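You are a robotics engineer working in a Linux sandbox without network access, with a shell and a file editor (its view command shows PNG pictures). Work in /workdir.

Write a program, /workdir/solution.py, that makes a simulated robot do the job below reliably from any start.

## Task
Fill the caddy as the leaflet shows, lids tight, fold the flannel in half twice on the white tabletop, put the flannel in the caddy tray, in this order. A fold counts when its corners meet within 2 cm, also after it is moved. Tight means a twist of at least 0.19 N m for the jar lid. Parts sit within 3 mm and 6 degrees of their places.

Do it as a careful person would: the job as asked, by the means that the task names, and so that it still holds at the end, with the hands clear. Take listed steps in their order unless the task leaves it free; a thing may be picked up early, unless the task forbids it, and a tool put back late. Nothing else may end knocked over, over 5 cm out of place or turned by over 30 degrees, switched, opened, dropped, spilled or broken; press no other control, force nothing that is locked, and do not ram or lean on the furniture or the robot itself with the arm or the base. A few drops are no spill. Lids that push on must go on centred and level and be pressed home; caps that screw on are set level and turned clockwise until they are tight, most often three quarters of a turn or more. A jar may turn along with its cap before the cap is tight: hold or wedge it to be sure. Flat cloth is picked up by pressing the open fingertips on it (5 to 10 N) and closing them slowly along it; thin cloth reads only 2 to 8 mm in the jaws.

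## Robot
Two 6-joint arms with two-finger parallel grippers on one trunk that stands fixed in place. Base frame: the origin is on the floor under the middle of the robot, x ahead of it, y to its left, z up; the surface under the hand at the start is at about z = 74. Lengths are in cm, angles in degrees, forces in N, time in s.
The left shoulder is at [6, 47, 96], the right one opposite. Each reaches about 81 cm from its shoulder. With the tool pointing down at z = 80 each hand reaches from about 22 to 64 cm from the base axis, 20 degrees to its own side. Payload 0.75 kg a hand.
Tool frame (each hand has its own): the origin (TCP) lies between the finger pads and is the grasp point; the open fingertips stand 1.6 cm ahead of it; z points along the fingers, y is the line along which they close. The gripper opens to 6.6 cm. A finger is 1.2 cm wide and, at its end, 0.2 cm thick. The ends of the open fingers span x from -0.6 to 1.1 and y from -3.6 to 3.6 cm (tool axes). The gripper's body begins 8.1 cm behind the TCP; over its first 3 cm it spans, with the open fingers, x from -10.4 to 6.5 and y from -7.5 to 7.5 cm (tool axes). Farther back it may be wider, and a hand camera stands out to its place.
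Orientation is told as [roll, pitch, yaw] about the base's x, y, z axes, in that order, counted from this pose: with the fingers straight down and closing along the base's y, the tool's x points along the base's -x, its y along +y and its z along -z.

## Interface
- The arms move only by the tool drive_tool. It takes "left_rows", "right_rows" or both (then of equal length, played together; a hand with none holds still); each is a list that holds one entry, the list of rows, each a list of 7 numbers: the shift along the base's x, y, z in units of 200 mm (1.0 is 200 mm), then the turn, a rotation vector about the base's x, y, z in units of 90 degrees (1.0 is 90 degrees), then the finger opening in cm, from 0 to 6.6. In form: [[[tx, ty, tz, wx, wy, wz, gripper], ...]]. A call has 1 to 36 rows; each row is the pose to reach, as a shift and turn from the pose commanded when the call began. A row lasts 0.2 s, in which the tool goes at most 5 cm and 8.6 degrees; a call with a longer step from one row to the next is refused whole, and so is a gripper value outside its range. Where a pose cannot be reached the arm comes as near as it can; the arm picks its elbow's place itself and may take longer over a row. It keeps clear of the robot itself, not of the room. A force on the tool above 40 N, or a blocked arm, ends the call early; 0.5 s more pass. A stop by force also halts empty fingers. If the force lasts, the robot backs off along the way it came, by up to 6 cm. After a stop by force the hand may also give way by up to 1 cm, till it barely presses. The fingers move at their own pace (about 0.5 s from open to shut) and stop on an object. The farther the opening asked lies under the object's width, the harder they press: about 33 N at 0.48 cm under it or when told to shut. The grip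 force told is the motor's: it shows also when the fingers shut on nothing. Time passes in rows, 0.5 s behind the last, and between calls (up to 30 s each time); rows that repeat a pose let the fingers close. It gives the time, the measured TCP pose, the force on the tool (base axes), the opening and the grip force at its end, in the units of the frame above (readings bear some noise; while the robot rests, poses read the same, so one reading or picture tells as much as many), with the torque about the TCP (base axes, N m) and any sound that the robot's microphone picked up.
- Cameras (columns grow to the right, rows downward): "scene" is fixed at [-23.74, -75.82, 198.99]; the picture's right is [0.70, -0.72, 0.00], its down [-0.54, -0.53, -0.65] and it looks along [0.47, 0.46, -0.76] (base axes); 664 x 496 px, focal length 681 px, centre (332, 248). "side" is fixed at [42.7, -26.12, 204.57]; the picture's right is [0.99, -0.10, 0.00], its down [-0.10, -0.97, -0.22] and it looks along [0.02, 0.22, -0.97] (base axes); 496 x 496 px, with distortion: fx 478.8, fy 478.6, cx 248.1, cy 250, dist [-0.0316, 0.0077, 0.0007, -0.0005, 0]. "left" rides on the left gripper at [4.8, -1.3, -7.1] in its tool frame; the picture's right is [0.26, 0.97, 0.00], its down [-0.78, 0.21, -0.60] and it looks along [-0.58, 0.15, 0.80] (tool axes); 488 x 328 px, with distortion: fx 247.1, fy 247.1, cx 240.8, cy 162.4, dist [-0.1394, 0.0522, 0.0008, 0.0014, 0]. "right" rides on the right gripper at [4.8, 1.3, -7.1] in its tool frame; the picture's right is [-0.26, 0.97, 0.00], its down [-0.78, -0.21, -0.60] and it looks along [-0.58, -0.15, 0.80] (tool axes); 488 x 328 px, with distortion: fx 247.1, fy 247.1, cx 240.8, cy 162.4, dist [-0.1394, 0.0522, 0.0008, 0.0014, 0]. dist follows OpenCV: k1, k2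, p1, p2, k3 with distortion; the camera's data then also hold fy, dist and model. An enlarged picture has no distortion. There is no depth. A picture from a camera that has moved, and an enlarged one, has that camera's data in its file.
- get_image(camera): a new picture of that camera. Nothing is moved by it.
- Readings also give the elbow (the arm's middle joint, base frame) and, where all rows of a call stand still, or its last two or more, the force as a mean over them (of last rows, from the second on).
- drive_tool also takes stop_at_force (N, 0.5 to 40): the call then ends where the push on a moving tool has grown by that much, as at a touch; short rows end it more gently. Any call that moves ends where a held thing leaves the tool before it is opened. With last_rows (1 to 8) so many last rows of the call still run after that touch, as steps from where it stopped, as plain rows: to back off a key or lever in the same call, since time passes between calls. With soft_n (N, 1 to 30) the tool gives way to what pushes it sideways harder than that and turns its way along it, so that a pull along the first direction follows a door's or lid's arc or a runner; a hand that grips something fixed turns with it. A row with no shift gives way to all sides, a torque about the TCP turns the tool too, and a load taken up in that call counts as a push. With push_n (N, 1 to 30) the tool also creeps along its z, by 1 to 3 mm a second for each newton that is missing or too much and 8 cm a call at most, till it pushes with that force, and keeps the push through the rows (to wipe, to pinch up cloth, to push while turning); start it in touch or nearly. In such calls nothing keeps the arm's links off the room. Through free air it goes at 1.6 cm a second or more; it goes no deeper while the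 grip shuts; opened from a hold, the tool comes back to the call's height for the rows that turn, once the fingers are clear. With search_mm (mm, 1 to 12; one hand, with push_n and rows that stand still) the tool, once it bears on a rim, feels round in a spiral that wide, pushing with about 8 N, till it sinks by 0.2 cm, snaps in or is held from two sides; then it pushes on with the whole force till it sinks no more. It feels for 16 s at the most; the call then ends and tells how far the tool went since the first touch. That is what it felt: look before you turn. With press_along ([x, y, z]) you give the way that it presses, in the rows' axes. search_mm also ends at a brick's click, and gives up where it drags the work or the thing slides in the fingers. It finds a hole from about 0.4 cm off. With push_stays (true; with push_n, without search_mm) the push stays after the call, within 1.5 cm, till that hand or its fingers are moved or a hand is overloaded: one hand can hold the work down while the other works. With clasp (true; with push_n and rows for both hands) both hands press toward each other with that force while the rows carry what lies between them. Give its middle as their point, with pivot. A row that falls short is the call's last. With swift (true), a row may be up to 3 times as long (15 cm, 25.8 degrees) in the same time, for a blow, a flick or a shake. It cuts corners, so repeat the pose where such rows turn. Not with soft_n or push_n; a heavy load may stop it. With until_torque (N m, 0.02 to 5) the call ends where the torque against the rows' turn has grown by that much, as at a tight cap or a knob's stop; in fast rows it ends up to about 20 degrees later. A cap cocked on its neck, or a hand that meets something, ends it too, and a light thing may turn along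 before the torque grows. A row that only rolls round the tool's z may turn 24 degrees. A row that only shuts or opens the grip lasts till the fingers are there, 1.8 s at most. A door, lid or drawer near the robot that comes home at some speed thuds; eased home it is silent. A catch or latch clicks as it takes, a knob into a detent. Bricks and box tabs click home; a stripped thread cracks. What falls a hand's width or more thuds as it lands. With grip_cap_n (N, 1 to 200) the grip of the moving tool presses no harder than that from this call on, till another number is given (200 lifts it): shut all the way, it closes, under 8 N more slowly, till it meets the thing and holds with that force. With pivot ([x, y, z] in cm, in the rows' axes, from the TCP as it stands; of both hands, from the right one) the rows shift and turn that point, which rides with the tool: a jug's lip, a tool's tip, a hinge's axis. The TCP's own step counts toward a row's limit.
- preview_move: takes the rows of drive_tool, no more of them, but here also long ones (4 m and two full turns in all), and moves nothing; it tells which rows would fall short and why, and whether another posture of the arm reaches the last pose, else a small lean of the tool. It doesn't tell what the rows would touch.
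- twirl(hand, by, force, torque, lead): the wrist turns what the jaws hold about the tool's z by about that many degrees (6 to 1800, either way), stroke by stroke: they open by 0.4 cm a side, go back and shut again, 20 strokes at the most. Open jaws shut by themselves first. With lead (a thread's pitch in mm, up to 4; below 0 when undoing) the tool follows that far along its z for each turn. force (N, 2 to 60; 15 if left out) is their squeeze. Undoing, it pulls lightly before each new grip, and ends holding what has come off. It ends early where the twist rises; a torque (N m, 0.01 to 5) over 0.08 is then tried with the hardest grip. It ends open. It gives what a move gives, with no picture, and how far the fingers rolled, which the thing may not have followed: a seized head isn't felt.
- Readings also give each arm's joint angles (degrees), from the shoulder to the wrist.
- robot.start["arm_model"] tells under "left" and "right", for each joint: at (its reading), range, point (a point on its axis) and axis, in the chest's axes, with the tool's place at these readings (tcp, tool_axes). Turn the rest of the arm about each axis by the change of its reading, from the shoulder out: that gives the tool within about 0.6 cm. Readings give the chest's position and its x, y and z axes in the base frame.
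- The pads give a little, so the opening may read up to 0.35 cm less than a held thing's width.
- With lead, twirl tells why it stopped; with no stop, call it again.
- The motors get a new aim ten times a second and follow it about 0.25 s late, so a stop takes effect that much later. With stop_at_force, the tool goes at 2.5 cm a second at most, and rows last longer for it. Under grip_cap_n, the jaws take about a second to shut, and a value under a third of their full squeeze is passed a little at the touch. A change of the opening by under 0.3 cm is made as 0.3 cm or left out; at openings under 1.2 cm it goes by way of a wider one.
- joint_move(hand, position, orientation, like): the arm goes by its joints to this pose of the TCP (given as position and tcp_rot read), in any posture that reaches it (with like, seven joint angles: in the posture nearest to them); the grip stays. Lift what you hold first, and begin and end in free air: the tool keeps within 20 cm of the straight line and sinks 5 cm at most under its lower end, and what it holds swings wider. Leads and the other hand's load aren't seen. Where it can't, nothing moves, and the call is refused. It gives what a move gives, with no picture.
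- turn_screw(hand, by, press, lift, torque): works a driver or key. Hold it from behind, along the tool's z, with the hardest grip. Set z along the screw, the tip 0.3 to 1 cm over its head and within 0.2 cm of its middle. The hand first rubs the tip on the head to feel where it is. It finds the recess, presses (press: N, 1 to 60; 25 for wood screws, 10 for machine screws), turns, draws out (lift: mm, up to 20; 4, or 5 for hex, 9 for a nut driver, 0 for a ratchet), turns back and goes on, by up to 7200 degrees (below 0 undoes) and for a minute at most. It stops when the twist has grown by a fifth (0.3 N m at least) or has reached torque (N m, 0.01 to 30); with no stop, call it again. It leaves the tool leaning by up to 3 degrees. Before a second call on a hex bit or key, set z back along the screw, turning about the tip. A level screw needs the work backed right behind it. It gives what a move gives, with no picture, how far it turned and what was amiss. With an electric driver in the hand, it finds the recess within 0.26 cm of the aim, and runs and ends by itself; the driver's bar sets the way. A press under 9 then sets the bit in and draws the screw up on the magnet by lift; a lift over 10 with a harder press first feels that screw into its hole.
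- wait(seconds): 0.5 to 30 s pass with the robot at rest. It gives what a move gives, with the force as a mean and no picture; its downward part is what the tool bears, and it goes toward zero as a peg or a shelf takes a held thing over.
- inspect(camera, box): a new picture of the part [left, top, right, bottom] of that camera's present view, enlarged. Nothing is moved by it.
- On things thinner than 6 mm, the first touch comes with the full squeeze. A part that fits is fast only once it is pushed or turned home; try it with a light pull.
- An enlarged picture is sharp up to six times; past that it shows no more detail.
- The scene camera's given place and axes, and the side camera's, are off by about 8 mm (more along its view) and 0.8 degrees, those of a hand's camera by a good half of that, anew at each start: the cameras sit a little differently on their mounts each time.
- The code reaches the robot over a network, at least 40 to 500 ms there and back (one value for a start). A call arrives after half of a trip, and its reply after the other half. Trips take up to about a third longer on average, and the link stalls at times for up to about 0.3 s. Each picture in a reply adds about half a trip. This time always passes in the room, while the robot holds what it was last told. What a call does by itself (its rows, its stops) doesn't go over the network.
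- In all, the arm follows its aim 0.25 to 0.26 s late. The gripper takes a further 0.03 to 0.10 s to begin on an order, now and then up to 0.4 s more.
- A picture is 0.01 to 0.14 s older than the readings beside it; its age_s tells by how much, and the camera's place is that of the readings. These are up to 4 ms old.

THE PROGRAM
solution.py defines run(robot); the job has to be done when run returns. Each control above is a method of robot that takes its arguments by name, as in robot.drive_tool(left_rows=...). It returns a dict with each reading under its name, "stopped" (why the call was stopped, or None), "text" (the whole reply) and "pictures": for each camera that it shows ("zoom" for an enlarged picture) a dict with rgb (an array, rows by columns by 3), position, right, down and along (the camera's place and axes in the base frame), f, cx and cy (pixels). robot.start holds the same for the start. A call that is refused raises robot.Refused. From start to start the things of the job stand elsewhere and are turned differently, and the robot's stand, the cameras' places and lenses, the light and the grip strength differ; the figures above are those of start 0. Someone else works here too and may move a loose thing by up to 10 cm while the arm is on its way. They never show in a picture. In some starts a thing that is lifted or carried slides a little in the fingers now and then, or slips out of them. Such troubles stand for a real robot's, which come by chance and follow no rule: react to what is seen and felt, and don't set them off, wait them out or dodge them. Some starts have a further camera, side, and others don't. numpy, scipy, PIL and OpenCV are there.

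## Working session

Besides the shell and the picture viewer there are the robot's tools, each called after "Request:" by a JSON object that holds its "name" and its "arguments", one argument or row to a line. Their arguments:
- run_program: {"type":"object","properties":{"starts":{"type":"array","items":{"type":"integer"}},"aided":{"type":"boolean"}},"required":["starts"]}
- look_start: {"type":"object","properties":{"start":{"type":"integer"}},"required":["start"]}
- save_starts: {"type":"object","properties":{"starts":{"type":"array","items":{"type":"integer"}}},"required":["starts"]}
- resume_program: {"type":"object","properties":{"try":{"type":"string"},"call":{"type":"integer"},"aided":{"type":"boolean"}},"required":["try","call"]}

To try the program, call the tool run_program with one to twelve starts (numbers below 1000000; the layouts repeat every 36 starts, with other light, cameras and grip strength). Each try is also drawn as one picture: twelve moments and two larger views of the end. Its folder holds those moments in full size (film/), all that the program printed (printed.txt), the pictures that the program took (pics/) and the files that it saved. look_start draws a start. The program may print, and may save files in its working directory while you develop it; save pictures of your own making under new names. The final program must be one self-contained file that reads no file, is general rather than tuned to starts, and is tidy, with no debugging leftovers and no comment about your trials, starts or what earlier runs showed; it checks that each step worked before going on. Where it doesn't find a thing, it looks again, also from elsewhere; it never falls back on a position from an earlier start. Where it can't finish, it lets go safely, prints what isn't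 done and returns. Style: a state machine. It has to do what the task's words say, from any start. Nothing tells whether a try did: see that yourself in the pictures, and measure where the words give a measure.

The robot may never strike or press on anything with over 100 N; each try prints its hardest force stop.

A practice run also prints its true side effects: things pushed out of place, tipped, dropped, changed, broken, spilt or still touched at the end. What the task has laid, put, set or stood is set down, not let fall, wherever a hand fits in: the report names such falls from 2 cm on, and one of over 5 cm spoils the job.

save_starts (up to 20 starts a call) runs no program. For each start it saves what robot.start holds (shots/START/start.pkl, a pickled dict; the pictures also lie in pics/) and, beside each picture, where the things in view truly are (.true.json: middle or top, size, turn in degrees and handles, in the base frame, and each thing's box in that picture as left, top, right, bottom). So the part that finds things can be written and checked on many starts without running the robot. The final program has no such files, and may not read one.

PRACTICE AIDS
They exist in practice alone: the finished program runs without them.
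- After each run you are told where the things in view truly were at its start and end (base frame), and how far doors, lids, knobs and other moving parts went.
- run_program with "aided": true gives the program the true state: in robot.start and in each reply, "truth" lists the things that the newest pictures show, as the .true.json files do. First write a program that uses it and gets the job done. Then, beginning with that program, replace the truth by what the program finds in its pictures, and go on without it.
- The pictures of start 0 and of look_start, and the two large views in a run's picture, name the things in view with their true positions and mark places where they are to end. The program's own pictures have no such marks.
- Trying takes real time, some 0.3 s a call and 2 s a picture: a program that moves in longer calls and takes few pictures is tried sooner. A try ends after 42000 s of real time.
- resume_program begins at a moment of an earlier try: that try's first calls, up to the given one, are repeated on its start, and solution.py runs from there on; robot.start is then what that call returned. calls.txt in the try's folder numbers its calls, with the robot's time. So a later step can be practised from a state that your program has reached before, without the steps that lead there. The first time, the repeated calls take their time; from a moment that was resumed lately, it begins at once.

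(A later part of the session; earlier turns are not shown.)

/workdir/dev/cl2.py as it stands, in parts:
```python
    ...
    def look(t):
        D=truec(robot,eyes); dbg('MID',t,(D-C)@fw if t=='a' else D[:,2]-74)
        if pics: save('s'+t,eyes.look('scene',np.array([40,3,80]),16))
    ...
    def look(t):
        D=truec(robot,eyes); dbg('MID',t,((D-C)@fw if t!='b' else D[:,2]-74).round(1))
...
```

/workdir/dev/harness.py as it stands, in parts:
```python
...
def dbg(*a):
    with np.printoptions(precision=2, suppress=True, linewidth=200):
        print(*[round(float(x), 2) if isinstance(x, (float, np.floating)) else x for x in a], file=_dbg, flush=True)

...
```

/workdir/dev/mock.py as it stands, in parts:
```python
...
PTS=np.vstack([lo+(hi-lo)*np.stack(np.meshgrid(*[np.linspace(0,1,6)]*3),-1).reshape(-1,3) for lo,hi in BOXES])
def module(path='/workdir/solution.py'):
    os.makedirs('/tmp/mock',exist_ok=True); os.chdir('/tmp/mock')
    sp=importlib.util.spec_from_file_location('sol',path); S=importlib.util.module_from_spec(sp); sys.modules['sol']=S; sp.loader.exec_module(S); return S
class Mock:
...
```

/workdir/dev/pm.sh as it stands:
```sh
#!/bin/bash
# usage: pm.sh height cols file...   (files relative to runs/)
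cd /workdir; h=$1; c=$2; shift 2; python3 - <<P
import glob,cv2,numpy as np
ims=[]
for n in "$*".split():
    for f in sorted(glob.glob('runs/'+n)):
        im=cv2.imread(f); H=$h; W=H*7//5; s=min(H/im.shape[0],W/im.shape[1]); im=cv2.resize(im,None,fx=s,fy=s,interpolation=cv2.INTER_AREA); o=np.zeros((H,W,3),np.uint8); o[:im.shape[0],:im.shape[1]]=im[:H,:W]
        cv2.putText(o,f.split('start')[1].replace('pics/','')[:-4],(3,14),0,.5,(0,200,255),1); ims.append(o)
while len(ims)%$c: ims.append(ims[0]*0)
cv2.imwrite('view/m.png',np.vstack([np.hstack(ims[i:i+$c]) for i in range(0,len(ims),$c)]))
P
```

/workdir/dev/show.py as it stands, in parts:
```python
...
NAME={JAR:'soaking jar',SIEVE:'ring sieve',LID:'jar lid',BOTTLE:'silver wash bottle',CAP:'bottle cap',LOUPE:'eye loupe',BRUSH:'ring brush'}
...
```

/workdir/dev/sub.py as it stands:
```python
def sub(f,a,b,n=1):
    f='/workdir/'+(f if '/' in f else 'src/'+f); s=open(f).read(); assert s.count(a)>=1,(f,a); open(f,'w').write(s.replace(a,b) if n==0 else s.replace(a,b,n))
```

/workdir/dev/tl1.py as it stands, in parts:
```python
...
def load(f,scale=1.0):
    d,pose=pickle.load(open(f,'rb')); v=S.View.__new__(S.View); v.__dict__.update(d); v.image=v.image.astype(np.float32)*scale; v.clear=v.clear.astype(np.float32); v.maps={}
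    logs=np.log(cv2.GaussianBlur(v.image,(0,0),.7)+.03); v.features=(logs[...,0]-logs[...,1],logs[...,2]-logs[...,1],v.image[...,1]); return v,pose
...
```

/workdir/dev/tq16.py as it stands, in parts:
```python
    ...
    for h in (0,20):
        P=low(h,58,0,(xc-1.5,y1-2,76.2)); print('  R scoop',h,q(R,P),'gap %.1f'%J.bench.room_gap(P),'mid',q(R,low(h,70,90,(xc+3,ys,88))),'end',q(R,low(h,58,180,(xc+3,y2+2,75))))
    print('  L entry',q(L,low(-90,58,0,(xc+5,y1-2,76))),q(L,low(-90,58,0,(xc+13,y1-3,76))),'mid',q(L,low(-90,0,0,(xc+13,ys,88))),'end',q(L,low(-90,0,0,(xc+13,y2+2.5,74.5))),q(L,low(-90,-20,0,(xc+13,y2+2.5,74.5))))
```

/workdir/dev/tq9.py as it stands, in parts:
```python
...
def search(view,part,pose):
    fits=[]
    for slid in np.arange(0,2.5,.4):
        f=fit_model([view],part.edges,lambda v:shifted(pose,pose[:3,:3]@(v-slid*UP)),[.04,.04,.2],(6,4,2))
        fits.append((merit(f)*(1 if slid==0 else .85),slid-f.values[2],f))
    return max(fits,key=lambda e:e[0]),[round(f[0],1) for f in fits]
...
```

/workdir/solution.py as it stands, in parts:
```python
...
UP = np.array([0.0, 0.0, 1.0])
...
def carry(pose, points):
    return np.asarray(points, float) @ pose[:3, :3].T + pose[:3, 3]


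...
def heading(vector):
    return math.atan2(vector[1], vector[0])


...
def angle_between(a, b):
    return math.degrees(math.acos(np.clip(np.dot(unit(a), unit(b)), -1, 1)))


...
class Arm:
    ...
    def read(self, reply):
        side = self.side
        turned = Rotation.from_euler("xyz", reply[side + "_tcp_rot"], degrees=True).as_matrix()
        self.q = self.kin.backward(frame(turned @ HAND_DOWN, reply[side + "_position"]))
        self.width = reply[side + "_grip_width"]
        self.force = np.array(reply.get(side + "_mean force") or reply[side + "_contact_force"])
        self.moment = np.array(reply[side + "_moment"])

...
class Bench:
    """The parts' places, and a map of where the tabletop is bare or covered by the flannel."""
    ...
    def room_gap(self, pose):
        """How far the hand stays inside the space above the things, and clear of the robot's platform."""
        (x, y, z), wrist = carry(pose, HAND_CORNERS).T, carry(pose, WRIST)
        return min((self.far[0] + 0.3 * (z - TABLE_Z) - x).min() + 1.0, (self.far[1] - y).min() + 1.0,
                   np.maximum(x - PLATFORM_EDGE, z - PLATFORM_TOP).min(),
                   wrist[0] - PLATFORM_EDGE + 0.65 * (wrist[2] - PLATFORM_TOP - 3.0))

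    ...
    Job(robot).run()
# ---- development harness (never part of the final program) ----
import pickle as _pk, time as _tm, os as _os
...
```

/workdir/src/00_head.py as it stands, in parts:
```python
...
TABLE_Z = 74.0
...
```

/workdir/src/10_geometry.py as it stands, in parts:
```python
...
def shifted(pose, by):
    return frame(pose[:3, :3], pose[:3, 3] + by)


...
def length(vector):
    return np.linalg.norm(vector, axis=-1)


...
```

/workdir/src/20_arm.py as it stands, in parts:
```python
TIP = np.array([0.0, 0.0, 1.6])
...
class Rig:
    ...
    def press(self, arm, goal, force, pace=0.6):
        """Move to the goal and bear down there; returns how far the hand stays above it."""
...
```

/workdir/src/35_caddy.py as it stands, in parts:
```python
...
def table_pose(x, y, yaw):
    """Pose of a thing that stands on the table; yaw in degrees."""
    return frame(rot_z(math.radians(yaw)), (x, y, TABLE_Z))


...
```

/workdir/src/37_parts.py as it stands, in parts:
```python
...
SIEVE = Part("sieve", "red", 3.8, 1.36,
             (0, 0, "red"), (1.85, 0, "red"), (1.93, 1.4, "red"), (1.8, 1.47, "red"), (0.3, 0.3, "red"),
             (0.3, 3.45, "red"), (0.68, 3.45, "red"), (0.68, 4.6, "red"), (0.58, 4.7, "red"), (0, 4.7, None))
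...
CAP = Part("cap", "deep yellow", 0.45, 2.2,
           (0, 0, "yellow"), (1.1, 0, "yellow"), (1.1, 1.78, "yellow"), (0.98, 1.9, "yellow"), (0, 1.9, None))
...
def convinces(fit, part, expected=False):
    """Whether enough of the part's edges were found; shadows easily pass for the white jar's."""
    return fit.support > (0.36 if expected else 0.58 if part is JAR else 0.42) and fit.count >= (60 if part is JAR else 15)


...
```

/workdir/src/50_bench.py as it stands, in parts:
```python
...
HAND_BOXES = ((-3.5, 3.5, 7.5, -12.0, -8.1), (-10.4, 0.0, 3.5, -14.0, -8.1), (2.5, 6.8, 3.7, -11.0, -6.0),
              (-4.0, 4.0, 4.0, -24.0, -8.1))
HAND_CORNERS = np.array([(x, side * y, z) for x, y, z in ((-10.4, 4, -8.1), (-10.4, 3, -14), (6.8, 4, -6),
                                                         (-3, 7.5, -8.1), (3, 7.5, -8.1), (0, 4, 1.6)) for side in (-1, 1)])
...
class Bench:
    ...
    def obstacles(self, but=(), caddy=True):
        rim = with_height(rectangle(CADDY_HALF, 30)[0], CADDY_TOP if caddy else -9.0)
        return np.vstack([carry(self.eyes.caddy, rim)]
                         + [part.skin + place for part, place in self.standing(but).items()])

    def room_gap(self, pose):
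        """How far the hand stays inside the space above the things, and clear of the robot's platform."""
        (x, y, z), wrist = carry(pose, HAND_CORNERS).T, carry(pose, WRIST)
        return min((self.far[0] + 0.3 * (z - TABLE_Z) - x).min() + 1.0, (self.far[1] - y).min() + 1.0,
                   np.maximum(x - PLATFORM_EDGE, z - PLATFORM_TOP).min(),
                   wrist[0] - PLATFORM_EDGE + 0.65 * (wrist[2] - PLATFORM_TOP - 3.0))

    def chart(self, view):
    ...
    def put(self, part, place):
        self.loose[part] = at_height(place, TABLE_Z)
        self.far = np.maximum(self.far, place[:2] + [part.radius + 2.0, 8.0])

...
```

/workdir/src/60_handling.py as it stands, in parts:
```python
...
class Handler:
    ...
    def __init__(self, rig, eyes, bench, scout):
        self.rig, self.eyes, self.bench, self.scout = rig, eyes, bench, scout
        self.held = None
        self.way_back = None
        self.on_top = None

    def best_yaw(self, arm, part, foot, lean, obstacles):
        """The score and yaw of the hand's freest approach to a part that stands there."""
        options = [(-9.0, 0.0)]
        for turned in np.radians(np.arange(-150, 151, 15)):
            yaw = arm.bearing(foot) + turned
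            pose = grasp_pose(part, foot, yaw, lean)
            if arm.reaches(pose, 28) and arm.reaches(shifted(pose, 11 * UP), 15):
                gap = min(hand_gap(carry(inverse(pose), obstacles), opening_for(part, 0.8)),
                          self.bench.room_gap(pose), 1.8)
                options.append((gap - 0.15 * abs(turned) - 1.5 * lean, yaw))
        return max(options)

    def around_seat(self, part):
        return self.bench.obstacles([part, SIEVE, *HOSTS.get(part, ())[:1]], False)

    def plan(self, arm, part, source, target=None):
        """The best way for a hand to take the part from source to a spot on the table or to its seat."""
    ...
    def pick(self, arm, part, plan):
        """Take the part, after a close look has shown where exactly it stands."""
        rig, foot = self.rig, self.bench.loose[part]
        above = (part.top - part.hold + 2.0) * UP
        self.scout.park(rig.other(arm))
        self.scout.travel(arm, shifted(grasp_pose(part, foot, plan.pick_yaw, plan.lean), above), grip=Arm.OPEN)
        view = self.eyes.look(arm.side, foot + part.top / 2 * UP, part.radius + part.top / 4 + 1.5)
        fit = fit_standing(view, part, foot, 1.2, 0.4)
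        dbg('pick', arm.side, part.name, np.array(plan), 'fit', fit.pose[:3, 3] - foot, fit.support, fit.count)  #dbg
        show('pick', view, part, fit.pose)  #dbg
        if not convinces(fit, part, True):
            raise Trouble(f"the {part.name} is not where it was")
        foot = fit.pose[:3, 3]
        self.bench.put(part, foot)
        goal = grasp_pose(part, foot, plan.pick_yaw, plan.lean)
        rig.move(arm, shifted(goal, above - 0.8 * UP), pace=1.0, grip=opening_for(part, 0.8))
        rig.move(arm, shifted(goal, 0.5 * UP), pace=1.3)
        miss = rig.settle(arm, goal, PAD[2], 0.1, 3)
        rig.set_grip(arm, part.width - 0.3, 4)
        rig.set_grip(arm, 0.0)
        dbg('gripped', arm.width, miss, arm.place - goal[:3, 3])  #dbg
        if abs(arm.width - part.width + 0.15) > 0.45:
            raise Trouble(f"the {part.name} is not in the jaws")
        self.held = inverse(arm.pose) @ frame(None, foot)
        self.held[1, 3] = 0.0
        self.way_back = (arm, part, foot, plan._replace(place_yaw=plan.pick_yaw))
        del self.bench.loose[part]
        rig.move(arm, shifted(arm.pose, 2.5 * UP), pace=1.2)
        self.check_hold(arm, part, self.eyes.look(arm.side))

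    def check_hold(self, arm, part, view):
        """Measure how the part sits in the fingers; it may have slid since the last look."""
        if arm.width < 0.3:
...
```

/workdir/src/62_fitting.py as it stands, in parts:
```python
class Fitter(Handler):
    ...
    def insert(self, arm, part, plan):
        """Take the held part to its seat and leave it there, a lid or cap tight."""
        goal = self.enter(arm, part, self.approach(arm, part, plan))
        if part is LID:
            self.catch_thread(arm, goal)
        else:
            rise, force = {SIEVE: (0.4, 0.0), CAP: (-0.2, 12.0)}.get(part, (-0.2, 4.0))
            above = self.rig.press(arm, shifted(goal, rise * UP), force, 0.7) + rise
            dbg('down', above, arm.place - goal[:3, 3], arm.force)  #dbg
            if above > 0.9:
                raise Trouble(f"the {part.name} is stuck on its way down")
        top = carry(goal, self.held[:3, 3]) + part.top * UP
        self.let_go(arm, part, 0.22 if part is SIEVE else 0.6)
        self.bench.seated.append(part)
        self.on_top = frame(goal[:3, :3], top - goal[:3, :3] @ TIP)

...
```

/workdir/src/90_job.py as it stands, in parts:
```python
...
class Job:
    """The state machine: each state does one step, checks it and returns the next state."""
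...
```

Request:
{"name": "run_program", "arguments": {
  "starts": [3614]
}}

```text
start 3614: the program ran to its end; ended at 211 s after 522 calls; force stops 0; side effects: none; picture: runs/126_start3614/film.png
truly, at the start (base frame, cm): caddy middle [39.5, -23.8, 75.5], turned 174.0 degrees; soaking jar middle [23.0, 31.6, 76.8], turned 161.0 degrees; ring sieve middle [39.6, 33.9, 76.3], turned -44.0 degrees; silver wash bottle middle [34.7, 41.0, 78.5], turned -141.0 degrees; eye loupe middle [46.8, 48.8, 76.2], turned -111.0 degrees; ring brush middle [41.1, 44.5, 78.5], turned -77.0 degrees; jar lid middle [26.5, 46.4, 74.7], turned 137.0 degrees; bottle cap middle [22.4, 11.1, 75.0], turned -45.0 degrees; flannel middle [41.9, 11.6, 74.2], its own corners [[25.8, 24.5, 74.1], [28.5, -3.8, 74.3], [58.0, -1.4, 74.1], [55.5, 27.1, 74.1]], 97% lying open; white tabletop top [51.2, 12.5, 74.0], turned -90.0 degrees; caddy tray top [39.0, -28.4, 74.8], turned 174.0 degrees; leaflet middle [71.5, 4.2, 87.3], turned -88.0 degrees
truly, at the end (base frame, cm): caddy middle [39.5, -23.8, 75.5], turned 174.0 degrees; soaking jar middle [23.0, 31.6, 76.8], turned 161.0 degrees; ring sieve middle [39.6, 33.9, 76.3], turned -44.0 degrees; silver wash bottle middle [34.7, 41.0, 78.5], turned -141.0 degrees; eye loupe middle [46.8, 48.8, 76.2], turned -111.0 degrees; ring brush middle [41.1, 44.5, 78.5], turned -77.0 degrees; jar lid middle [26.5, 46.4, 74.7], turned 137.0 degrees; bottle cap middle [22.4, 11.1, 75.0], turned -45.0 degrees; flannel middle [41.9, 11.6, 74.2], its own corners [[25.8, 24.5, 74.1], [28.5, -3.8, 74.3], [58.0, -1.4, 74.1], [55.5, 27.1, 74.1]], 97% lying open; white tabletop top [51.2, 12.5, 74.0], turned -90.0 degrees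; caddy tray top [39.0, -28.4, 74.8], turned 174.0 degrees
```

```bash
cd /workdir && cat > dev/tb1.py <<'E'
import pickle,re,collections,numpy as np
out,model=pickle.load(open('/workdir/runs/126_start3614/prev.pk','rb'))
c=collections.Counter(re.sub(r'[-0-9.]+','#',t)[:150] for *_,t in out)
for k,v in c.most_common(6): print(v,repr(k))
print([t for *_,t in out if 'body' in t][3][:900])
E
python3 dev/tb1.py
```

```text
242 'every row is in reach'
28 "right hand would fall short: row #, #, #, #, #, #, #, #, #, # (row #: the arm would meet the robot's body; short by # cm and # degrees; no clear postu"
22 "left hand would fall short: row #, #, #, #, #, #, #, #, #, # (row #: the arm would meet the robot's body; short by # cm and # degrees; no clear postur"
21 "left hand would fall short: row #, #, #, #, # (row #: the arm would meet the robot's body; short by # cm and # degrees; no clear posture reaches the l"
20 "left hand would fall short: row #, #, #, #, #, #, # (row #: the arm would meet the robot's body; short by # cm and # degrees; no clear posture reaches"
19 "right hand would fall short: row # (row #: the arm would meet the robot's body; short by # cm and # degrees; no clear posture reaches the last pose fr"
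left hand would fall short: row 18, 19, 20, 21, 22 (row 18: the arm would meet the robot's body; short by 1.0 cm and 0.0 degrees; no clear posture reaches the last pose from here)
```

```bash
cd /workdir && cat > dev/tb2.py <<'E'
import pickle,re,collections,numpy as np
exec(open('/workdir/solution.py').read().split('# ---- development')[0])
out,model=pickle.load(open('/workdir/runs/126_start3614/prev.pk','rb'))
D=[]
for side,poses,k,t in out:
    bad=[]
    if 'body' in t: bad=[int(x)-1 for x in re.search(r'short: row ([0-9, ]+)',t).group(1).replace(',',' ').split()]
    elif 'every' not in t: continue
    first=min([b for b in bad if b>=k],default=99)
    if bad and min(bad)<k: continue
    for i in range(k,min(len(poses),first+1)): D.append((side,poses[i],i==first))
pickle.dump(D,open('/workdir/cache/body.pk','wb'))
class B: far=np.array([58.,62.])
g=np.array([Bench.room_gap(B,p) for _,p,_ in D]); y=np.array([b for *_,b in D]); print(len(D),y.sum())
print('bad gap pct',np.percentile(g[y],[0,10,50,90,100]).round(1))
for (s,p,b),v in sorted(zip(D,g),key=lambda e:-e[1]):
    if b and v>0.8: print(s,p[:3,3].round(1),'yaw %.0f lean %.0f'%(math.degrees(heading(p[:3,1]))-90,angle_between(p[:3,2],-UP)),'gap %.1f'%v,'br',carry(p,[-10.4,0,-8.1]).round(1),'cam',carry(p,[6.8,0,-6]).round(1))
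E
python3 dev/tb2.py | head -50
```

```text
7820 278
bad gap pct [-3.1 -1.3 -0.3  1.1  2.5]
left [19.7 53.1 88. ] yaw -218 lean 24 gap 2.5 br [14.8 56.9 99.6] cam [26.5 47.7 90.7]
left [21.7  3.9 79. ] yaw -197 lean 0 gap 2.0 br [11.8  7.  87.1] cam [28.2  1.9 85. ]
right [ 24.1 -35.4  78. ] yaw -252 lean 0 gap 1.8 br [ 20.9 -25.5  86.1] cam [ 26.2 -41.9  84. ]
left [23.5 32.  80. ] yaw -121 lean 0 gap 1.5 br [18.1 23.1 88.1] cam [27.  37.8 86. ]
right [20.7  3.4 80. ] yaw -170 lean 0 gap 1.5 br [10.5  1.6 88.1] cam [27.4  4.5 86. ]
left [22.4 32.8 80. ] yaw 37 lean 0 gap 1.5 br [30.7 39.  88.1] cam [17.  28.7 86. ]
left [23.3 28.1 80. ] yaw 55 lean 0 gap 1.5 br [29.2 36.6 88.1] cam [19.4 22.5 86. ]
right [ 23.9 -22.4  79. ] yaw -258 lean 0 gap 1.5 br [ 21.6 -12.3  87.1] cam [ 25.3 -29.1  85. ]
right [ 21.1 -18.1  82. ] yaw 22 lean 12 gap 1.5 br [ 29.  -15.   92.1] cam [ 13.8 -21.   86.5]
left [22.9 21.3 81. ] yaw 47 lean 12 gap 1.5 br [28.7 27.5 91.1] cam [17.5 15.5 85.5]
left [20.8  3.5 81. ] yaw -12 lean 12 gap 1.5 br [29.1  1.8 91.1] cam [13.   5.1 85.5]
left [23.1 17.3 81. ] yaw -50 lean 12 gap 1.5 br [28.6 10.8 91.1] cam [18.  23.3 85.5]
left [22.4 14.3 81. ] yaw 32 lean 12 gap 1.5 br [29.6 18.8 91.1] cam [15.8 10.  85.5]
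right [ 23.4 -35.   81. ] yaw -58 lean 12 gap 1.5 br [ 27.9 -42.2  91.1] cam [ 19.2 -28.2  85.5]
right [ 22.1 -18.3  80. ] yaw 34 lean 0 gap 1.4 br [ 30.8 -12.5  88.1] cam [ 16.5 -22.1  86. ]
right [23.1 -3.6 80. ] yaw -54 lean 0 gap 1.4 br [ 29.2 -12.1  88.1] cam [19.2  1.9 86. ]
right [ 21.9 -19.1  83. ] yaw -40 lean 24 gap 1.4 br [ 26.7 -23.1  94.6] cam [ 15.3 -13.6  85.7]
left [20.3 30.  80. ] yaw -186 lean 0 gap 1.4 br [10.  31.1 88.1] cam [27.1 29.2 86. ]
right [ 23.2 -15.   80. ] yaw -239 lean 0 gap 1.3 br [17.9 -6.  88.1] cam [ 26.7 -20.8  86. ]
right [ 20.4 -13.4  82. ] yaw 14 lean 12 gap 1.3 br [ 28.7 -11.4  92.1] cam [ 12.8 -15.4  86.5]
left [23.6 11.5 80. ] yaw 72 lean 0 gap 1.3 br [26.8 21.4 88.1] cam [21.5  5.1 86. ]
right [20.7 -6.6 82. ] yaw 18 lean 12 gap 1.2 br [28.7 -4.  92.1] cam [13.2 -9.1 86.5]
right [23.7  7.2 80. ] yaw 80 lean 0 gap 1.2 br [25.4 17.5 88.1] cam [22.5  0.5 86. ]
left [21.3  6.9 80. ] yaw -158 lean 0 gap 1.2 br [11.6  2.9 88.1] cam [27.5  9.5 86. ]
right [ 23.7 -12.5  78. ] yaw -266 lean 12 gap 1.2 br [23.1 -4.  88.1] cam [ 24.3 -20.3  82.5]
right [ 20.9 -26.2  81. ] yaw -17 lean 0 gap 1.2 br [ 30.8 -29.3  89.1] cam [ 14.4 -24.2  87. ]
left [23.6  0.4 79. ] yaw -94 lean 0 gap 1.1 br [ 22.9 -10.   87.1] cam [24.1  7.2 85. ]
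left [23.5 26.8 80. ] yaw -101 lean 0 gap 1.1 br [21.5 16.6 88.1] cam [24.9 33.5 86. ]
left [23.5 30.4 80. ] yaw -254 lean 0 gap 1.1 br [20.5 40.3 88.1] cam [25.4 23.8 86. ]
right [ 20.9 -20.1  81. ] yaw -160 lean 0 gap 1.1 br [ 11.1 -23.5  89.1] cam [ 27.4 -17.8  87. ]
right [ 22.7 -20.6  81. ] yaw -233 lean 0 gap 1.1 br [ 16.4 -12.3  89.1] cam [ 26.9 -26.   87. ]
right [ 23.5 -14.6  80. ] yaw -267 lean 0 gap 1.0 br [23.  -4.3 88.1] cam [ 23.9 -21.4  86. ]
left [21.6 -3.8 81. ] yaw -150 lean 0 gap 1.0 br [12.6 -9.1 89.1] cam [27.4 -0.4 87. ]
left [23.7 32.3 79. ] yaw -88 lean 12 gap 1.0 br [24.  23.8 89.1] cam [23.5 40.2 83.5]
left [20.  14.7 82. ] yaw -12 lean 12 gap 1.0 br [28.3 12.9 92.1] cam [12.3 16.4 86.5]
left [20.2  3.6 79. ] yaw -2 lean 0 gap 1.0 br [30.6  3.2 87.1] cam [13.5  3.9 85. ]
left [23.8 28.5 79. ] yaw 73 lean 0 gap 1.0 br [26.9 38.4 87.1] cam [21.8 22.  85. ]
left [23.8 -1.2 79. ] yaw -68 lean 0 gap 1.0 br [ 27.6 -10.9  87.1] cam [21.3  5.1 85. ]
left [20.9 -1.1 79. ] yaw 12 lean 0 gap 1.0 br [31.1  1.1 87.1] cam [14.3 -2.5 85. ]
right [ 24.1 -10.5  79. ] yaw 69 lean 0 gap 1.0 br [27.7 -0.7 87.1] cam [ 21.7 -16.8  85. ]
right [22.5  9.5 79. ] yaw -32 lean 0 gap 1.0 br [31.3  4.  87.1] cam [16.7 13.1 85. ]
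right [22.6  0.9 79. ] yaw -31 lean 0 gap 1.0 br [31.6 -4.4 87.1] cam [16.8  4.4 85. ]
right [ 20.4 -26.4  79. ] yaw 5 lean 0 gap 1.0 br [ 30.7 -25.4  87.1] cam [ 13.6 -27.   85. ]
right [ 22.7 -13.1  79. ] yaw 34 lean 0 gap 1.0 br [31.3 -7.3 87.1] cam [ 17.  -16.9  85. ]
right [ 22.6 -34.1  79. ] yaw -26 lean 0 gap 1.0 br [ 31.9 -38.7  87.1] cam [ 16.5 -31.   85. ]
right [22.2  1.  82. ] yaw -47 lean 12 gap 1.0 br [27.9 -5.2 92.1] cam [16.8  6.8 86.5]
left [22.8 19.2 82. ] yaw 60 lean 12 gap 1.0 br [27.  26.6 92.1] cam [18.8 12.4 86.5]
right [ 21.1 -14.6  83. ] yaw 33 lean 24 gap 1.0 br [ 26.3 -11.2  94.6] cam [ 13.9 -19.3  85.7]
```

```bash
cd /workdir && cat > dev/tb3.py <<'E'
import pickle,numpy as np
from scipy.optimize import minimize,differential_evolution
exec(open('/workdir/solution.py').read().split('# ---- development')[0])
D=pickle.load(open('/workdir/cache/body.pk','rb'))
keep=[i for i,(s,p,b) in enumerate(D) if b or (i+1<len(D) and D[i+1][2]) or p[2,3]<76.5]
P=np.array([D[i][1] for i in keep]); y=np.array([D[i][2] for i in keep]); print(len(P),y.sum())
def edges(b):
    lo,hi,half,back,front=b; t=np.linspace(0,1,7); pts=[]
    for z in (front,):
        for u in t: pts+=[(lo+(hi-lo)*u,s*half,z) for s in(-1,1)]+[(x,half*(2*u-1),z) for x in(lo,hi)]
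    for u in t[1:]: pts+=[(x,s*half,front+(back-front)*u) for x in(lo,hi) for s in(-1,1)]
    return pts
def gap(v):
    X,Z=v[:2]
    pts=np.array(edges((-v[2],v[2],v[3],-13,-v[4]))+edges((-v[5],0,v[6],-14,-v[7]))+edges((2.5,v[8],v[9],-11,-v[10]))+edges((-v[11],v[12],v[13],-8,-v[14]))+edges((-.6,.6,2.8,-3,1.6))+edges((-v[15],v[15],v[15],-24,-9)))
    x=pts@P[:,0,:3].T+P[:,0,3]; z=pts@P[:,2,:3].T+P[:,2,3]
    return np.maximum(x-X,z-Z).min(0)
v0=np.array([18.5,84,3.5,7.5,8.1,10.4,3.5,8.1,6.8,3.7,6,1.5,2.2,6.5,4,4])
def loss(v):
    g=gap(v); return np.logaddexp(0,np.where(y,g,-g)/.25).sum()*.25+0.03*((v-v0)**2).sum()
r=minimize(loss,v0,method='Powell',options=dict(maxfev=3000)); v=r.x; g=gap(v)
print(v.round(1),'miss',(g[y]>0).sum(),(g[~y]<0).sum(),'worst',np.sort(g[y])[-8:].round(1),np.sort(g[~y])[:8].round(1))
for i in np.argsort(-np.where(y,g,-9))[:8]: p=P[i]; print(p[:3,3].round(1),'yaw %.0f lean %.0f'%(math.degrees(heading(p[:3,1]))-90,angle_between(p[:3,2],-UP)),g[i].round(1))
E
python3 dev/tb3.py
```

```text
776 278
[18.6 83.8  1.1  6.7  7.6 10.4  3.5  9.3  4.8  0.9  7.4  1.1  1.5  4.8
  1.8  3.4] miss 67 75 worst [0.6 0.6 0.6 0.7 0.7 0.7 0.7 2.5] [-0.6 -0.5 -0.5 -0.4 -0.4 -0.4 -0.4 -0.4]
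[19.7 53.1 88. ] yaw -218 lean 24 2.5
[ 22.  -20.2  83. ] yaw -58 lean 0 0.7
[22.3 32.2 78. ] yaw 19 lean 0 0.7
[24.6 -9.7 79. ] yaw -48 lean 12 0.7
[23.2 11.4 79. ] yaw 19 lean 12 0.7
[22.3 14.6 83. ] yaw -68 lean 12 0.6
[ 24.1 -35.4  78. ] yaw -252 lean 0 0.6
[21.7  3.9 79. ] yaw -197 lean 0 0.6
```

```bash
cd /workdir && cat dev/tq17.py; grep -n "HAND_CORNERS\|room_gap\|PLATFORM\|WRIST" src/*.py | cut -c1-140; python3 - <<'E'
import pickle,glob,re
for d in sorted(glob.glob('/workdir/runs/083_*')+glob.glob('/workdir/runs/102_*')+glob.glob('/workdir/runs/125_*')):
    t=open(d+'/debug.txt').read(); m=re.findall(r'pick right sieve.*\ngripped (.*)',t); n=re.findall(r'enter sieve.*\ndown (\S+)',t)
    f=open(d+'/log.pkl','rb'); w=[]
    try:
        while True:
            k,name,kw,e=pickle.load(f)
            if 'right_rows' in kw and abs(kw['right_rows'][0][-1][6]-1.8)<.01: w.append(e['right_grip_width'])
    except EOFError: pass
    print(d[14:],m,n,w[:3])
E
```

```text
import sys,json,glob; sys.path.insert(0,'/workdir/dev')
from mock import *
S=module(); out=[]; S.dbg=lambda *a: out.append(a) if a[0] in('DRAG',) else None
def truth(n):
    f=(glob.glob(f'/workdir/shots/{n}/*scene*.true.json')+glob.glob(f'/workdir/shots/{n}/*/*scene*.true.json'))[0]; return {t['name']:t for t in json.load(open(f))['things']}
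for k,n in enumerate(map(int,sys.argv[1:]) if len(sys.argv)>1 else range(36)):
    m=Mock(S); J=S.Job(m); T=truth(n); c=T['caddy']; J.eyes.caddy=S.table_pose(*c['centre'][:2],c['yaw']); J.bench.seated=list(S.PARTS); F=J.folder; out.clear(); s='%2d'%n
    F.check_layers=lambda *a:None; F.look_down=lambda arm,o,*a:o; S.spy_stow=S.spy_fold=lambda *a:None; low=[9,9,9]; drv=m.drive_tool; ob=J.bench.obstacles()
    def d(**kw):
        r=drv(**kw); low[:]=np.minimum(low,[min(S.carry(P,PTS)[:,2].min() for P in m.P.values())-74,min(S.hand_gap(S.carry(S.inverse(P),ob),6) for P in m.P.values()),min(J.bench.room_gap(P) for P in m.P.values())]); return r
    m.drive_tool=d
    try:
        C=np.array(T['flannel']['own_corners']); C[:,2]=74.1; a=F.sheet_place(); F.spread(S.Outline(C),a); st=F.fold_sheet(a); b=F.strip_place(); s+=' B %.1f'%b.middle[1]; J.scout.park(J.rig.right); F.turn_strip(st,b); J.scout.park(J.rig.right); J.scout.park(J.rig.left); p=F.fold_strip(b); s+=' E %.1f'%(p.middle[0]+7.4); p=S.Outline.placed(p.middle[0]+1,p.middle[1]+1,8,14.85,14.85); g=F.packet_place(p); s+=' P %s'%('stay' if g is p else S.table_values(g.pose).round()); g is p or F.slide_packet(p,g); F.tray_track(F.take_up(g))
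    except S.Trouble as e: s+=' !! '+str(e)
    print(s,str([a[3] for a in out]).replace(', 1.0','').replace(' ',''),'body/obst/room',np.round(low,1))
src/50_bench.py:11:HAND_CORNERS = np.array([(x, side * y, z) for x, y, z in ((-10.4, 4, -8.1), (-10.4, 3, -14), (6.8, 4, -6),
src/50_bench.py:15:WRIST = np.array([0.0, 0.0, -20.0])
src/50_bench.py:16:PLATFORM_EDGE, PLATFORM_TOP = 18.5, 84.0
src/50_bench.py:60:    def room_gap(self, pose):
src/50_bench.py:62:        (x, y, z), wrist = carry(pose, HAND_CORNERS).T, carry(pose, WRIST)
src/50_bench.py:64:                   np.maximum(x - PLATFORM_EDGE, z - PLATFORM_TOP).min(),
src/50_bench.py:65:                   wrist[0] - PLATFORM_EDGE + 0.65 * (wrist[2] - PLATFORM_TOP - 3.0))
src/55_scout.py:29:            if arm.reaches(pose, 36) and self.bench.room_gap(pose) > 0:
src/60_handling.py:37:                          self.bench.room_gap(pose), 1.8)
src/72_touch.py:80:                        and self.bench.room_gap(pose) > -4 * (pose[0, 3] > 45) for arm in poses for pose in poses[arm]))
083_start0 ['1.25 0.08 [ 0.05 -0.04 -0.23]'] ['0.4'] [1.62, 1.62, 1.62]
083_start1 ['1.25 0.09 [-0.06  0.08  0.04]'] ['0.35'] [1.65, 1.65, 1.65]
083_start3 ['1.25 0.08 [ 0.01  0.01 -0.21]'] ['0.23'] [1.78, 1.82, 1.82]
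083_start9 ['1.24 0.1 [ 0.02 -0.05 -0.27]'] ['0.47'] [1.63, 1.63, 1.63]
102_start10 ['1.24 0.26 [ 0.05 -0.16 -0.08]'] ['0.41'] [1.8, 1.8, 1.8]
102_start4 [] [] []
102_start5 ['1.25 0.05 [0.07 0.24 0.21]'] ['0.36'] [1.65, 1.65, 1.65]
102_start6 ['1.23 0.04 [ 0.02  0.1  -0.02]'] ['0.4'] [1.64, 1.64, 1.64]
102_start7 ['1.23 0.09 [ 0.03 -0.03 -0.12]'] ['0.28'] [1.82, 1.82, 1.82]
102_start8 ['1.25 0.05 [-0.06  0.17 -0.01]'] ['0.33'] [1.66, 1.66, 1.66]
125_start3604 ['1.22 0.17 [-0.09 -0.24 -0.35]'] ['0.6'] [1.43, 1.85, 1.85]
125_start3605 ['1.25 0.09 [ 0.14 -0.12 -0.16]'] ['0.4'] [1.82, 1.82, 1.82]
125_start3611 ['1.25 0.08 [0.03 0.24 0.17]'] ['0.43'] [1.65, 1.65, 1.65]
125_start3612 ['1.25 0.04 [-0.09 -0.04 -0.19]'] ['0.36'] [1.79, 1.79, 1.79]
125_start3613 ['1.25 0.05 [-0.05 -0.16 -0.48]'] ['0.36'] [1.41, 1.44, 1.44]
125_start3614 [] [] []
```

```bash
cd /workdir && ls runs/125_start3605/*pick_brush.jpg runs/125_start3613/*pick_lid.jpg; a=$(ls runs/125_start3605/*pick_brush.jpg | head -2 | sed 's/runs.//'); b=$(ls runs/125_start3604/*pick_brush.jpg | head -1| sed 's/runs.//'); dev/pm.sh 330 3 $a $b; grep -h "^pick.*brush" runs/083*/debug.txt runs/102*/debug.txt runs/125*/debug.txt | awk '{printf "%s/%s ", $(NF-1), $NF}'
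```

```text
runs/125_start3605/061_pick_brush.jpg
runs/125_start3605/065_pick_brush.jpg
runs/125_start3605/069_pick_brush.jpg
runs/125_start3605/073_pick_brush.jpg
runs/125_start3613/028_pick_lid.jpg
runs/125_start3613/031_pick_lid.jpg
runs/125_start3613/035_pick_lid.jpg
runs/125_start3613/041_pick_lid.jpg
runs/125_start3613/044_pick_lid.jpg
runs/125_start3613/048_pick_lid.jpg
runs/125_start3613/051_pick_lid.jpg
0.77/68 0.72/63 0.68/57 0.76/65 0.44/37 0.79/66 0.81/70 0.67/58 0.58/49 0.66/57 0.61/51 0.66/57 0.57/48 0.69/61 0.71/61 0.76/65 0.72/63 0.82/73 0.43/37 0.31/27 0.35/30 0.44/37 0.7/60 0.55/48 0.67/58 0.79/67 
```

View /workdir/view/m.png

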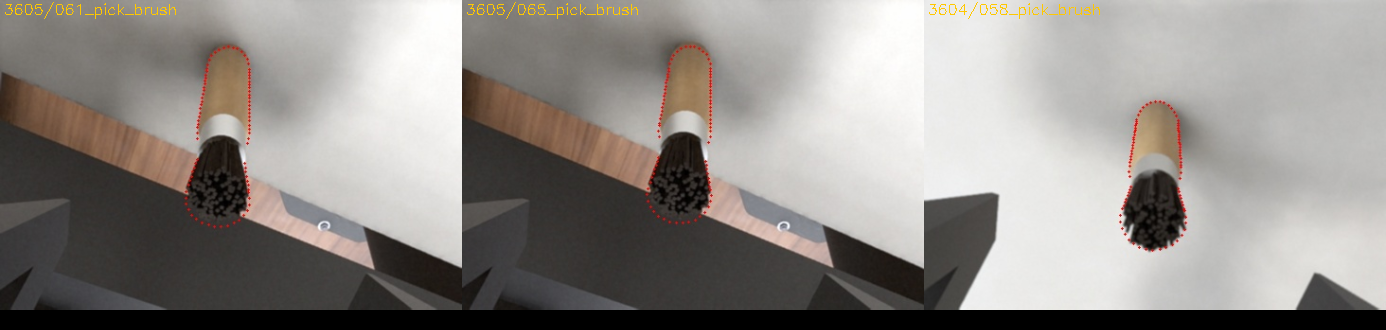

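```bash
cd /workdir && python3 - <<'E'
import sys; sys.path.insert(0,'dev')
from sub import sub
sub('37_parts.py','(0.36 if expected else','(0.27 if expected else')
sub('50_bench.py','''HAND_CORNERS = np.array([(x, side * y, z) for x, y, z in ((-10.4, 4, -8.1), (-10.4, 3, -14), (6.8, 4, -6),
                                                         (-3, 7.5, -8.1), (3, 7.5, -8.1), (0, 4, 1.6)) for side in (-1, 1)])
HAND_SKIN = np.array([point for low, high, half, back, front in HAND_BOXES for point in itertools.product(
    np.linspace(low, high, 4), np.linspace(-half, half, 5), np.linspace(back, front, 4))])
WRIST = np.array([0.0, 0.0, -20.0])
PLATFORM_EDGE, PLATFORM_TOP = 18.5, 84.0
''','''HAND_CORNERS = np.array([(x, side * y, z) for x, y, z in (
    (-10.4, 4, -8.1), (-10.4, 3, -14), (6.8, 4, -6), (-3, 7.5, -8.1), (3, 7.5, -8.1), (0, 4, 1.6)) for side in (-1, 1)])


def box_points(boxes, count):
    return np.array([point for low, high, half, back, front in boxes for point in itertools.product(
        np.linspace(low, high, count), np.linspace(-half, half, count + 1), np.linspace(back, front, count))])


HAND_SKIN = box_points(HAND_BOXES, 4)

# What the robot keeps off its own platform: rail, bracket, camera, open fingers and wrist.
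GUARDED = box_points(((-1.1, 1.1, 6.7, -13.0, -7.6), (-10.4, 0.0, 3.5, -14.0, -9.3), (2.5, 4.8, 1.0, -11.0, -7.4),
                      (-1.1, 1.5, 4.8, -8.0, -1.8), (-3.4, 3.4, 3.4, -24.0, -9.0)), 6)
WRIST = np.array([0.0, 0.0, -20.0])
PLATFORM_EDGE, PLATFORM_TOP = 19.4, 84.6
''')
sub('50_bench.py','''        """How far the hand stays inside the space above the things, and clear of the robot's platform."""
        (x, y, z), wrist = carry(pose, HAND_CORNERS).T, carry(pose, WRIST)
        return min((self.far[0] + 0.3 * (z - TABLE_Z) - x).min() + 1.0, (self.far[1] - y).min() + 1.0,
                   np.maximum(x - PLATFORM_EDGE, z - PLATFORM_TOP).min(),
                   wrist[0] - PLATFORM_EDGE + 0.65 * (wrist[2] - PLATFORM_TOP - 3.0))
''','''        """How far the hand stays inside the space above the things; far below zero if it meets the robot's platform."""
        (x, y, z), wrist = carry(pose, HAND_CORNERS).T, carry(pose, WRIST)
        gap = min((carry(pose, GUARDED)[:, ::2] - (PLATFORM_EDGE, PLATFORM_TOP)).max(1).min(),
                  wrist[0] - PLATFORM_EDGE + 0.65 * (wrist[2] - PLATFORM_TOP - 1.0))
        return -9.0 if gap < 0 else min((self.far[0] + 0.3 * (z - TABLE_Z) - x).min() + 1.0,
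                                        (self.far[1] - y).min() + 1.0, gap + 0.9)
''')
sub('60_handling.py','''        self.on_top = None

    def best_yaw''','''        self.on_top = None
        self.failed_picks = []

    def best_yaw''')
sub('60_handling.py','''                options.append((gap - 0.15 * abs(turned) - 1.5 * lean, yaw))
''','''                failures = sum(tried[:2] == (arm, part) and length(tried[2] - foot) < 2 and abs(tried[3] - yaw) < 0.6
                               for tried in self.failed_picks)
                options.append((gap - 0.15 * abs(turned) - 1.5 * lean - 0.6 * failures, yaw))
''')
sub('60_handling.py','''        above = (part.top - part.hold + 2.0) * UP
        self.scout.park''','''        above = (part.top - part.hold + 2.0) * UP
        self.failed_picks.append((arm, part, foot, plan.pick_yaw))
        self.scout.park''')
sub('60_handling.py','''        self.check_hold(arm, part, self.eyes.look(arm.side))

    def check_hold''','''        self.check_hold(arm, part, self.eyes.look(arm.side))
        self.failed_picks.pop()

    def check_hold''')
sub('62_fitting.py','''            rise, force = {SIEVE: (0.4, 0.0), CAP: (-0.2, 12.0)}.get(part, (-0.2, 4.0))
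            above = self.rig.press(arm, shifted(goal, rise * UP), force, 0.7) + rise
            dbg('down', above, arm.place - goal[:3, 3], arm.force)  #dbg
            if above > 0.9:
''','''            # The fingers have room to open in the jar's mouth only while their tips are just inside it.
            clear = self.bench.seat(part)[2] + part.hold + 0.6 - carry(goal, TIP)[2]
            rise, force = {SIEVE: (max(clear, 0.3), 0.0), CAP: (-0.2, 12.0)}.get(part, (-0.2, 4.0))
            above = self.rig.press(arm, shifted(goal, rise * UP), force, 0.7)
            dbg('down', above, rise, arm.place - goal[:3, 3], arm.force)  #dbg
            if above > (0.6 if part is SIEVE else 1.1):
''')
E
dev/mk2.sh dev/exp36.py; cat > dev/tq18.py <<'E'
import sys,json,glob; sys.path.insert(0,'/workdir/dev')
from mock import *
S=module(); S.dbg=lambda *a:None
def truth(n):
    f=(glob.glob(f'/workdir/shots/{n}/*scene*.true.json')+glob.glob(f'/workdir/shots/{n}/*/*scene*.true.json'))[0]; return {t['name']:t for t in json.load(open(f))['things']}
for n in range(36):
    m=Mock(S); J=S.Job(m); T=truth(n); c=T['caddy']; J.eyes.caddy=S.table_pose(*c['centre'][:2],c['yaw']); s=''
    for p in S.PARTS:
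        if S.NAME[p] in T: J.bench.put(p,np.array(T[S.NAME[p]]['centre']))
        else: s+=' ?'+p.name
    for p in S.PARTS:
        if p not in J.bench.loose: continue
        foot=J.bench.loose[p]; R=J.fitter.plan(J.rig.right,p,foot).score
        seat=max(J.fitter.best_yaw(J.rig.right,p,J.bench.seat(p),l,J.fitter.around_seat(p))[0] for l in np.radians([0,12,24]))
        L=max(J.fitter.best_yaw(J.rig.left,p,foot,l,J.bench.obstacles([p]))[0] for l in np.radians([0,12,24]))
        if max(R,L)<.6 or seat<.4: s+=' %s(%.0f,%.0f) L%.1f R%.1f seat%.1f'%(p.name,*foot[:2],L,R,seat)
        del J.bench.loose[p]; J.bench.seated.append(p)
    if s: print(n,s)
E
python3 dev/tq18.py; python3 dev/tq17.py | grep -c . ; python3 dev/tq17.py | grep '!!'
```

```text
ok
9  loupe(51,36) L1.7 R-9.0 seat-0.7
13  bottle(33,37) L1.7 R-9.0 seat0.3 loupe(44,30) L1.8 R-9.0 seat-0.0
19  loupe(47,55) L1.5 R-9.0 seat-0.3
25  bottle(24,36) L0.6 R-9.0 seat1.7
26  cap(58,38) L-0.3 R-9.0 seat1.8
33  bottle(49,54) L1.5 R-9.0 seat0.1 loupe(44,34) L1.8 R-9.0 seat-2.5
36
 0 !! there is no room to fold the flannel again [[(0,0),(0,0)]] body/obst/room [2.6 1.4 2.6]
 1 !! there is no room to fold the flannel again [[(0,0),(0,0)]] body/obst/room [2.6 1.4 2.6]
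 2 !! there is no room to fold the flannel again [[(0,0),(0,0)]] body/obst/room [ 2.6  0.8 -9. ]
 3 !! there is no room to fold the flannel again [[(0,0),(0,0)]] body/obst/room [2.7 1.3 2.6]
 4 !! there is no room to fold the flannel again [[(0,0),(0,0)]] body/obst/room [2.6 1.5 2.6]
 5 !! there is no room to fold the flannel again [[(0,0),(0,0,0.65)]] body/obst/room [2.6 1.4 2.6]
 6 !! there is no room to fold the flannel again [[(0,0),(0,0,0.65)]] body/obst/room [2.7 1.  2.6]
 7 !! there is no room to fold the flannel again [[(0,0),(0,0)]] body/obst/room [ 2.6  1.2 -9. ]
 8 !! there is no room to fold the flannel again [[(0,0),(0,0)]] body/obst/room [2.6 1.8 2.6]
 9 !! there is no room to fold the flannel again [[(0,0),(0,0)]] body/obst/room [2.6 1.4 2.6]
10 !! there is no room to fold the flannel again [[(0,0),(0,0)]] body/obst/room [2.6 1.6 2.6]
11 !! there is no room to fold the flannel again [[(0,0),(0,0)]] body/obst/room [2.6 1.5 2.6]
12 !! there is no room to fold the flannel again [[(0,0),(0,0)]] body/obst/room [2.6 1.5 2.6]
13 !! there is no room to fold the flannel again [[(0,0),(0,0)]] body/obst/room [ 2.6  0.9 -9. ]
14 !! there is no room to fold the flannel again [[(0,0),(0,0,0.65)]] body/obst/room [ 2.7  1.2 -9. ]
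15 !! there is no room to fold the flannel again [[(0,0),(0,0)]] body/obst/room [2.6 1.2 2.6]
16 !! there is no room to fold the flannel again [[(0,0),(0,0)]] body/obst/room [2.6 1.4 2.6]
17 !! there is no room to fold the flannel again [[(0,0),(0,0)]] body/obst/room [2.6 1.5 2.6]
18 !! there is no room to fold the flannel again [[(0,0),(0,0)]] body/obst/room [2.6 1.5 2.6]
19 !! there is no room to fold the flannel again [[(0,0),(0,0)]] body/obst/room [2.6 1.5 2.6]
20 !! there is no room to fold the flannel again [[(0,0),(0,0)]] body/obst/room [2.5 1.2 2.6]
21 !! there is no room to fold the flannel again [[(0,0),(0,0)]] body/obst/room [2.6 1.2 2.6]
22 !! there is no room to fold the flannel again [[(0,0),(0,0)]] body/obst/room [ 2.5  1.4 -9. ]
23 !! there is no room to fold the flannel again [[(0,0),(0,0,0.65)]] body/obst/room [2.6 1.6 2.6]
24 !! there is no room to fold the flannel again [[(0,0),(-90,0,0.65)]] body/obst/room [ 2.2  1.3 -9. ]
25 !! there is no room to fold the flannel again [[(0,0),(0,0)]] body/obst/room [2.6 1.3 2.6]
26 !! there is no room to fold the flannel again [[(0,0),(0,0)]] body/obst/room [2.7 1.4 2.6]
27 !! there is no room to fold the flannel again [[(0,0),(0,0,0.65)]] body/obst/room [2.6 1.6 2.6]
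28 !! there is no room to fold the flannel again [[(0,0),(0,0,0.65)]] body/obst/room [2.6 1.  2.6]
29 !! there is no room to fold the flannel again [[(0,0),(50,0)]] body/obst/room [2.6 1.3 2.6]
30 !! there is no room to fold the flannel again [[(0,0),(0,0,0.65)]] body/obst/room [2.6 1.3 2.6]
31 !! there is no room to fold the flannel again [[(0,0),(0,0)]] body/obst/room [2.6 1.4 2.6]
32 !! there is no room to fold the flannel again [[(0,0),(0,0)]] body/obst/room [2.6 0.7 2.6]
33 !! there is no room to fold the flannel again [[(0,0),(0,0)]] body/obst/room [2.6 1.6 2.6]
34 !! there is no room to fold the flannel again [[(0,0),(50,0)]] body/obst/room [2.6 1.3 2.6]
35 !! there is no room to fold the flannel again [[(0,0),(50,0,0.65)]] body/obst/room [2.6 1.2 2.6]
```

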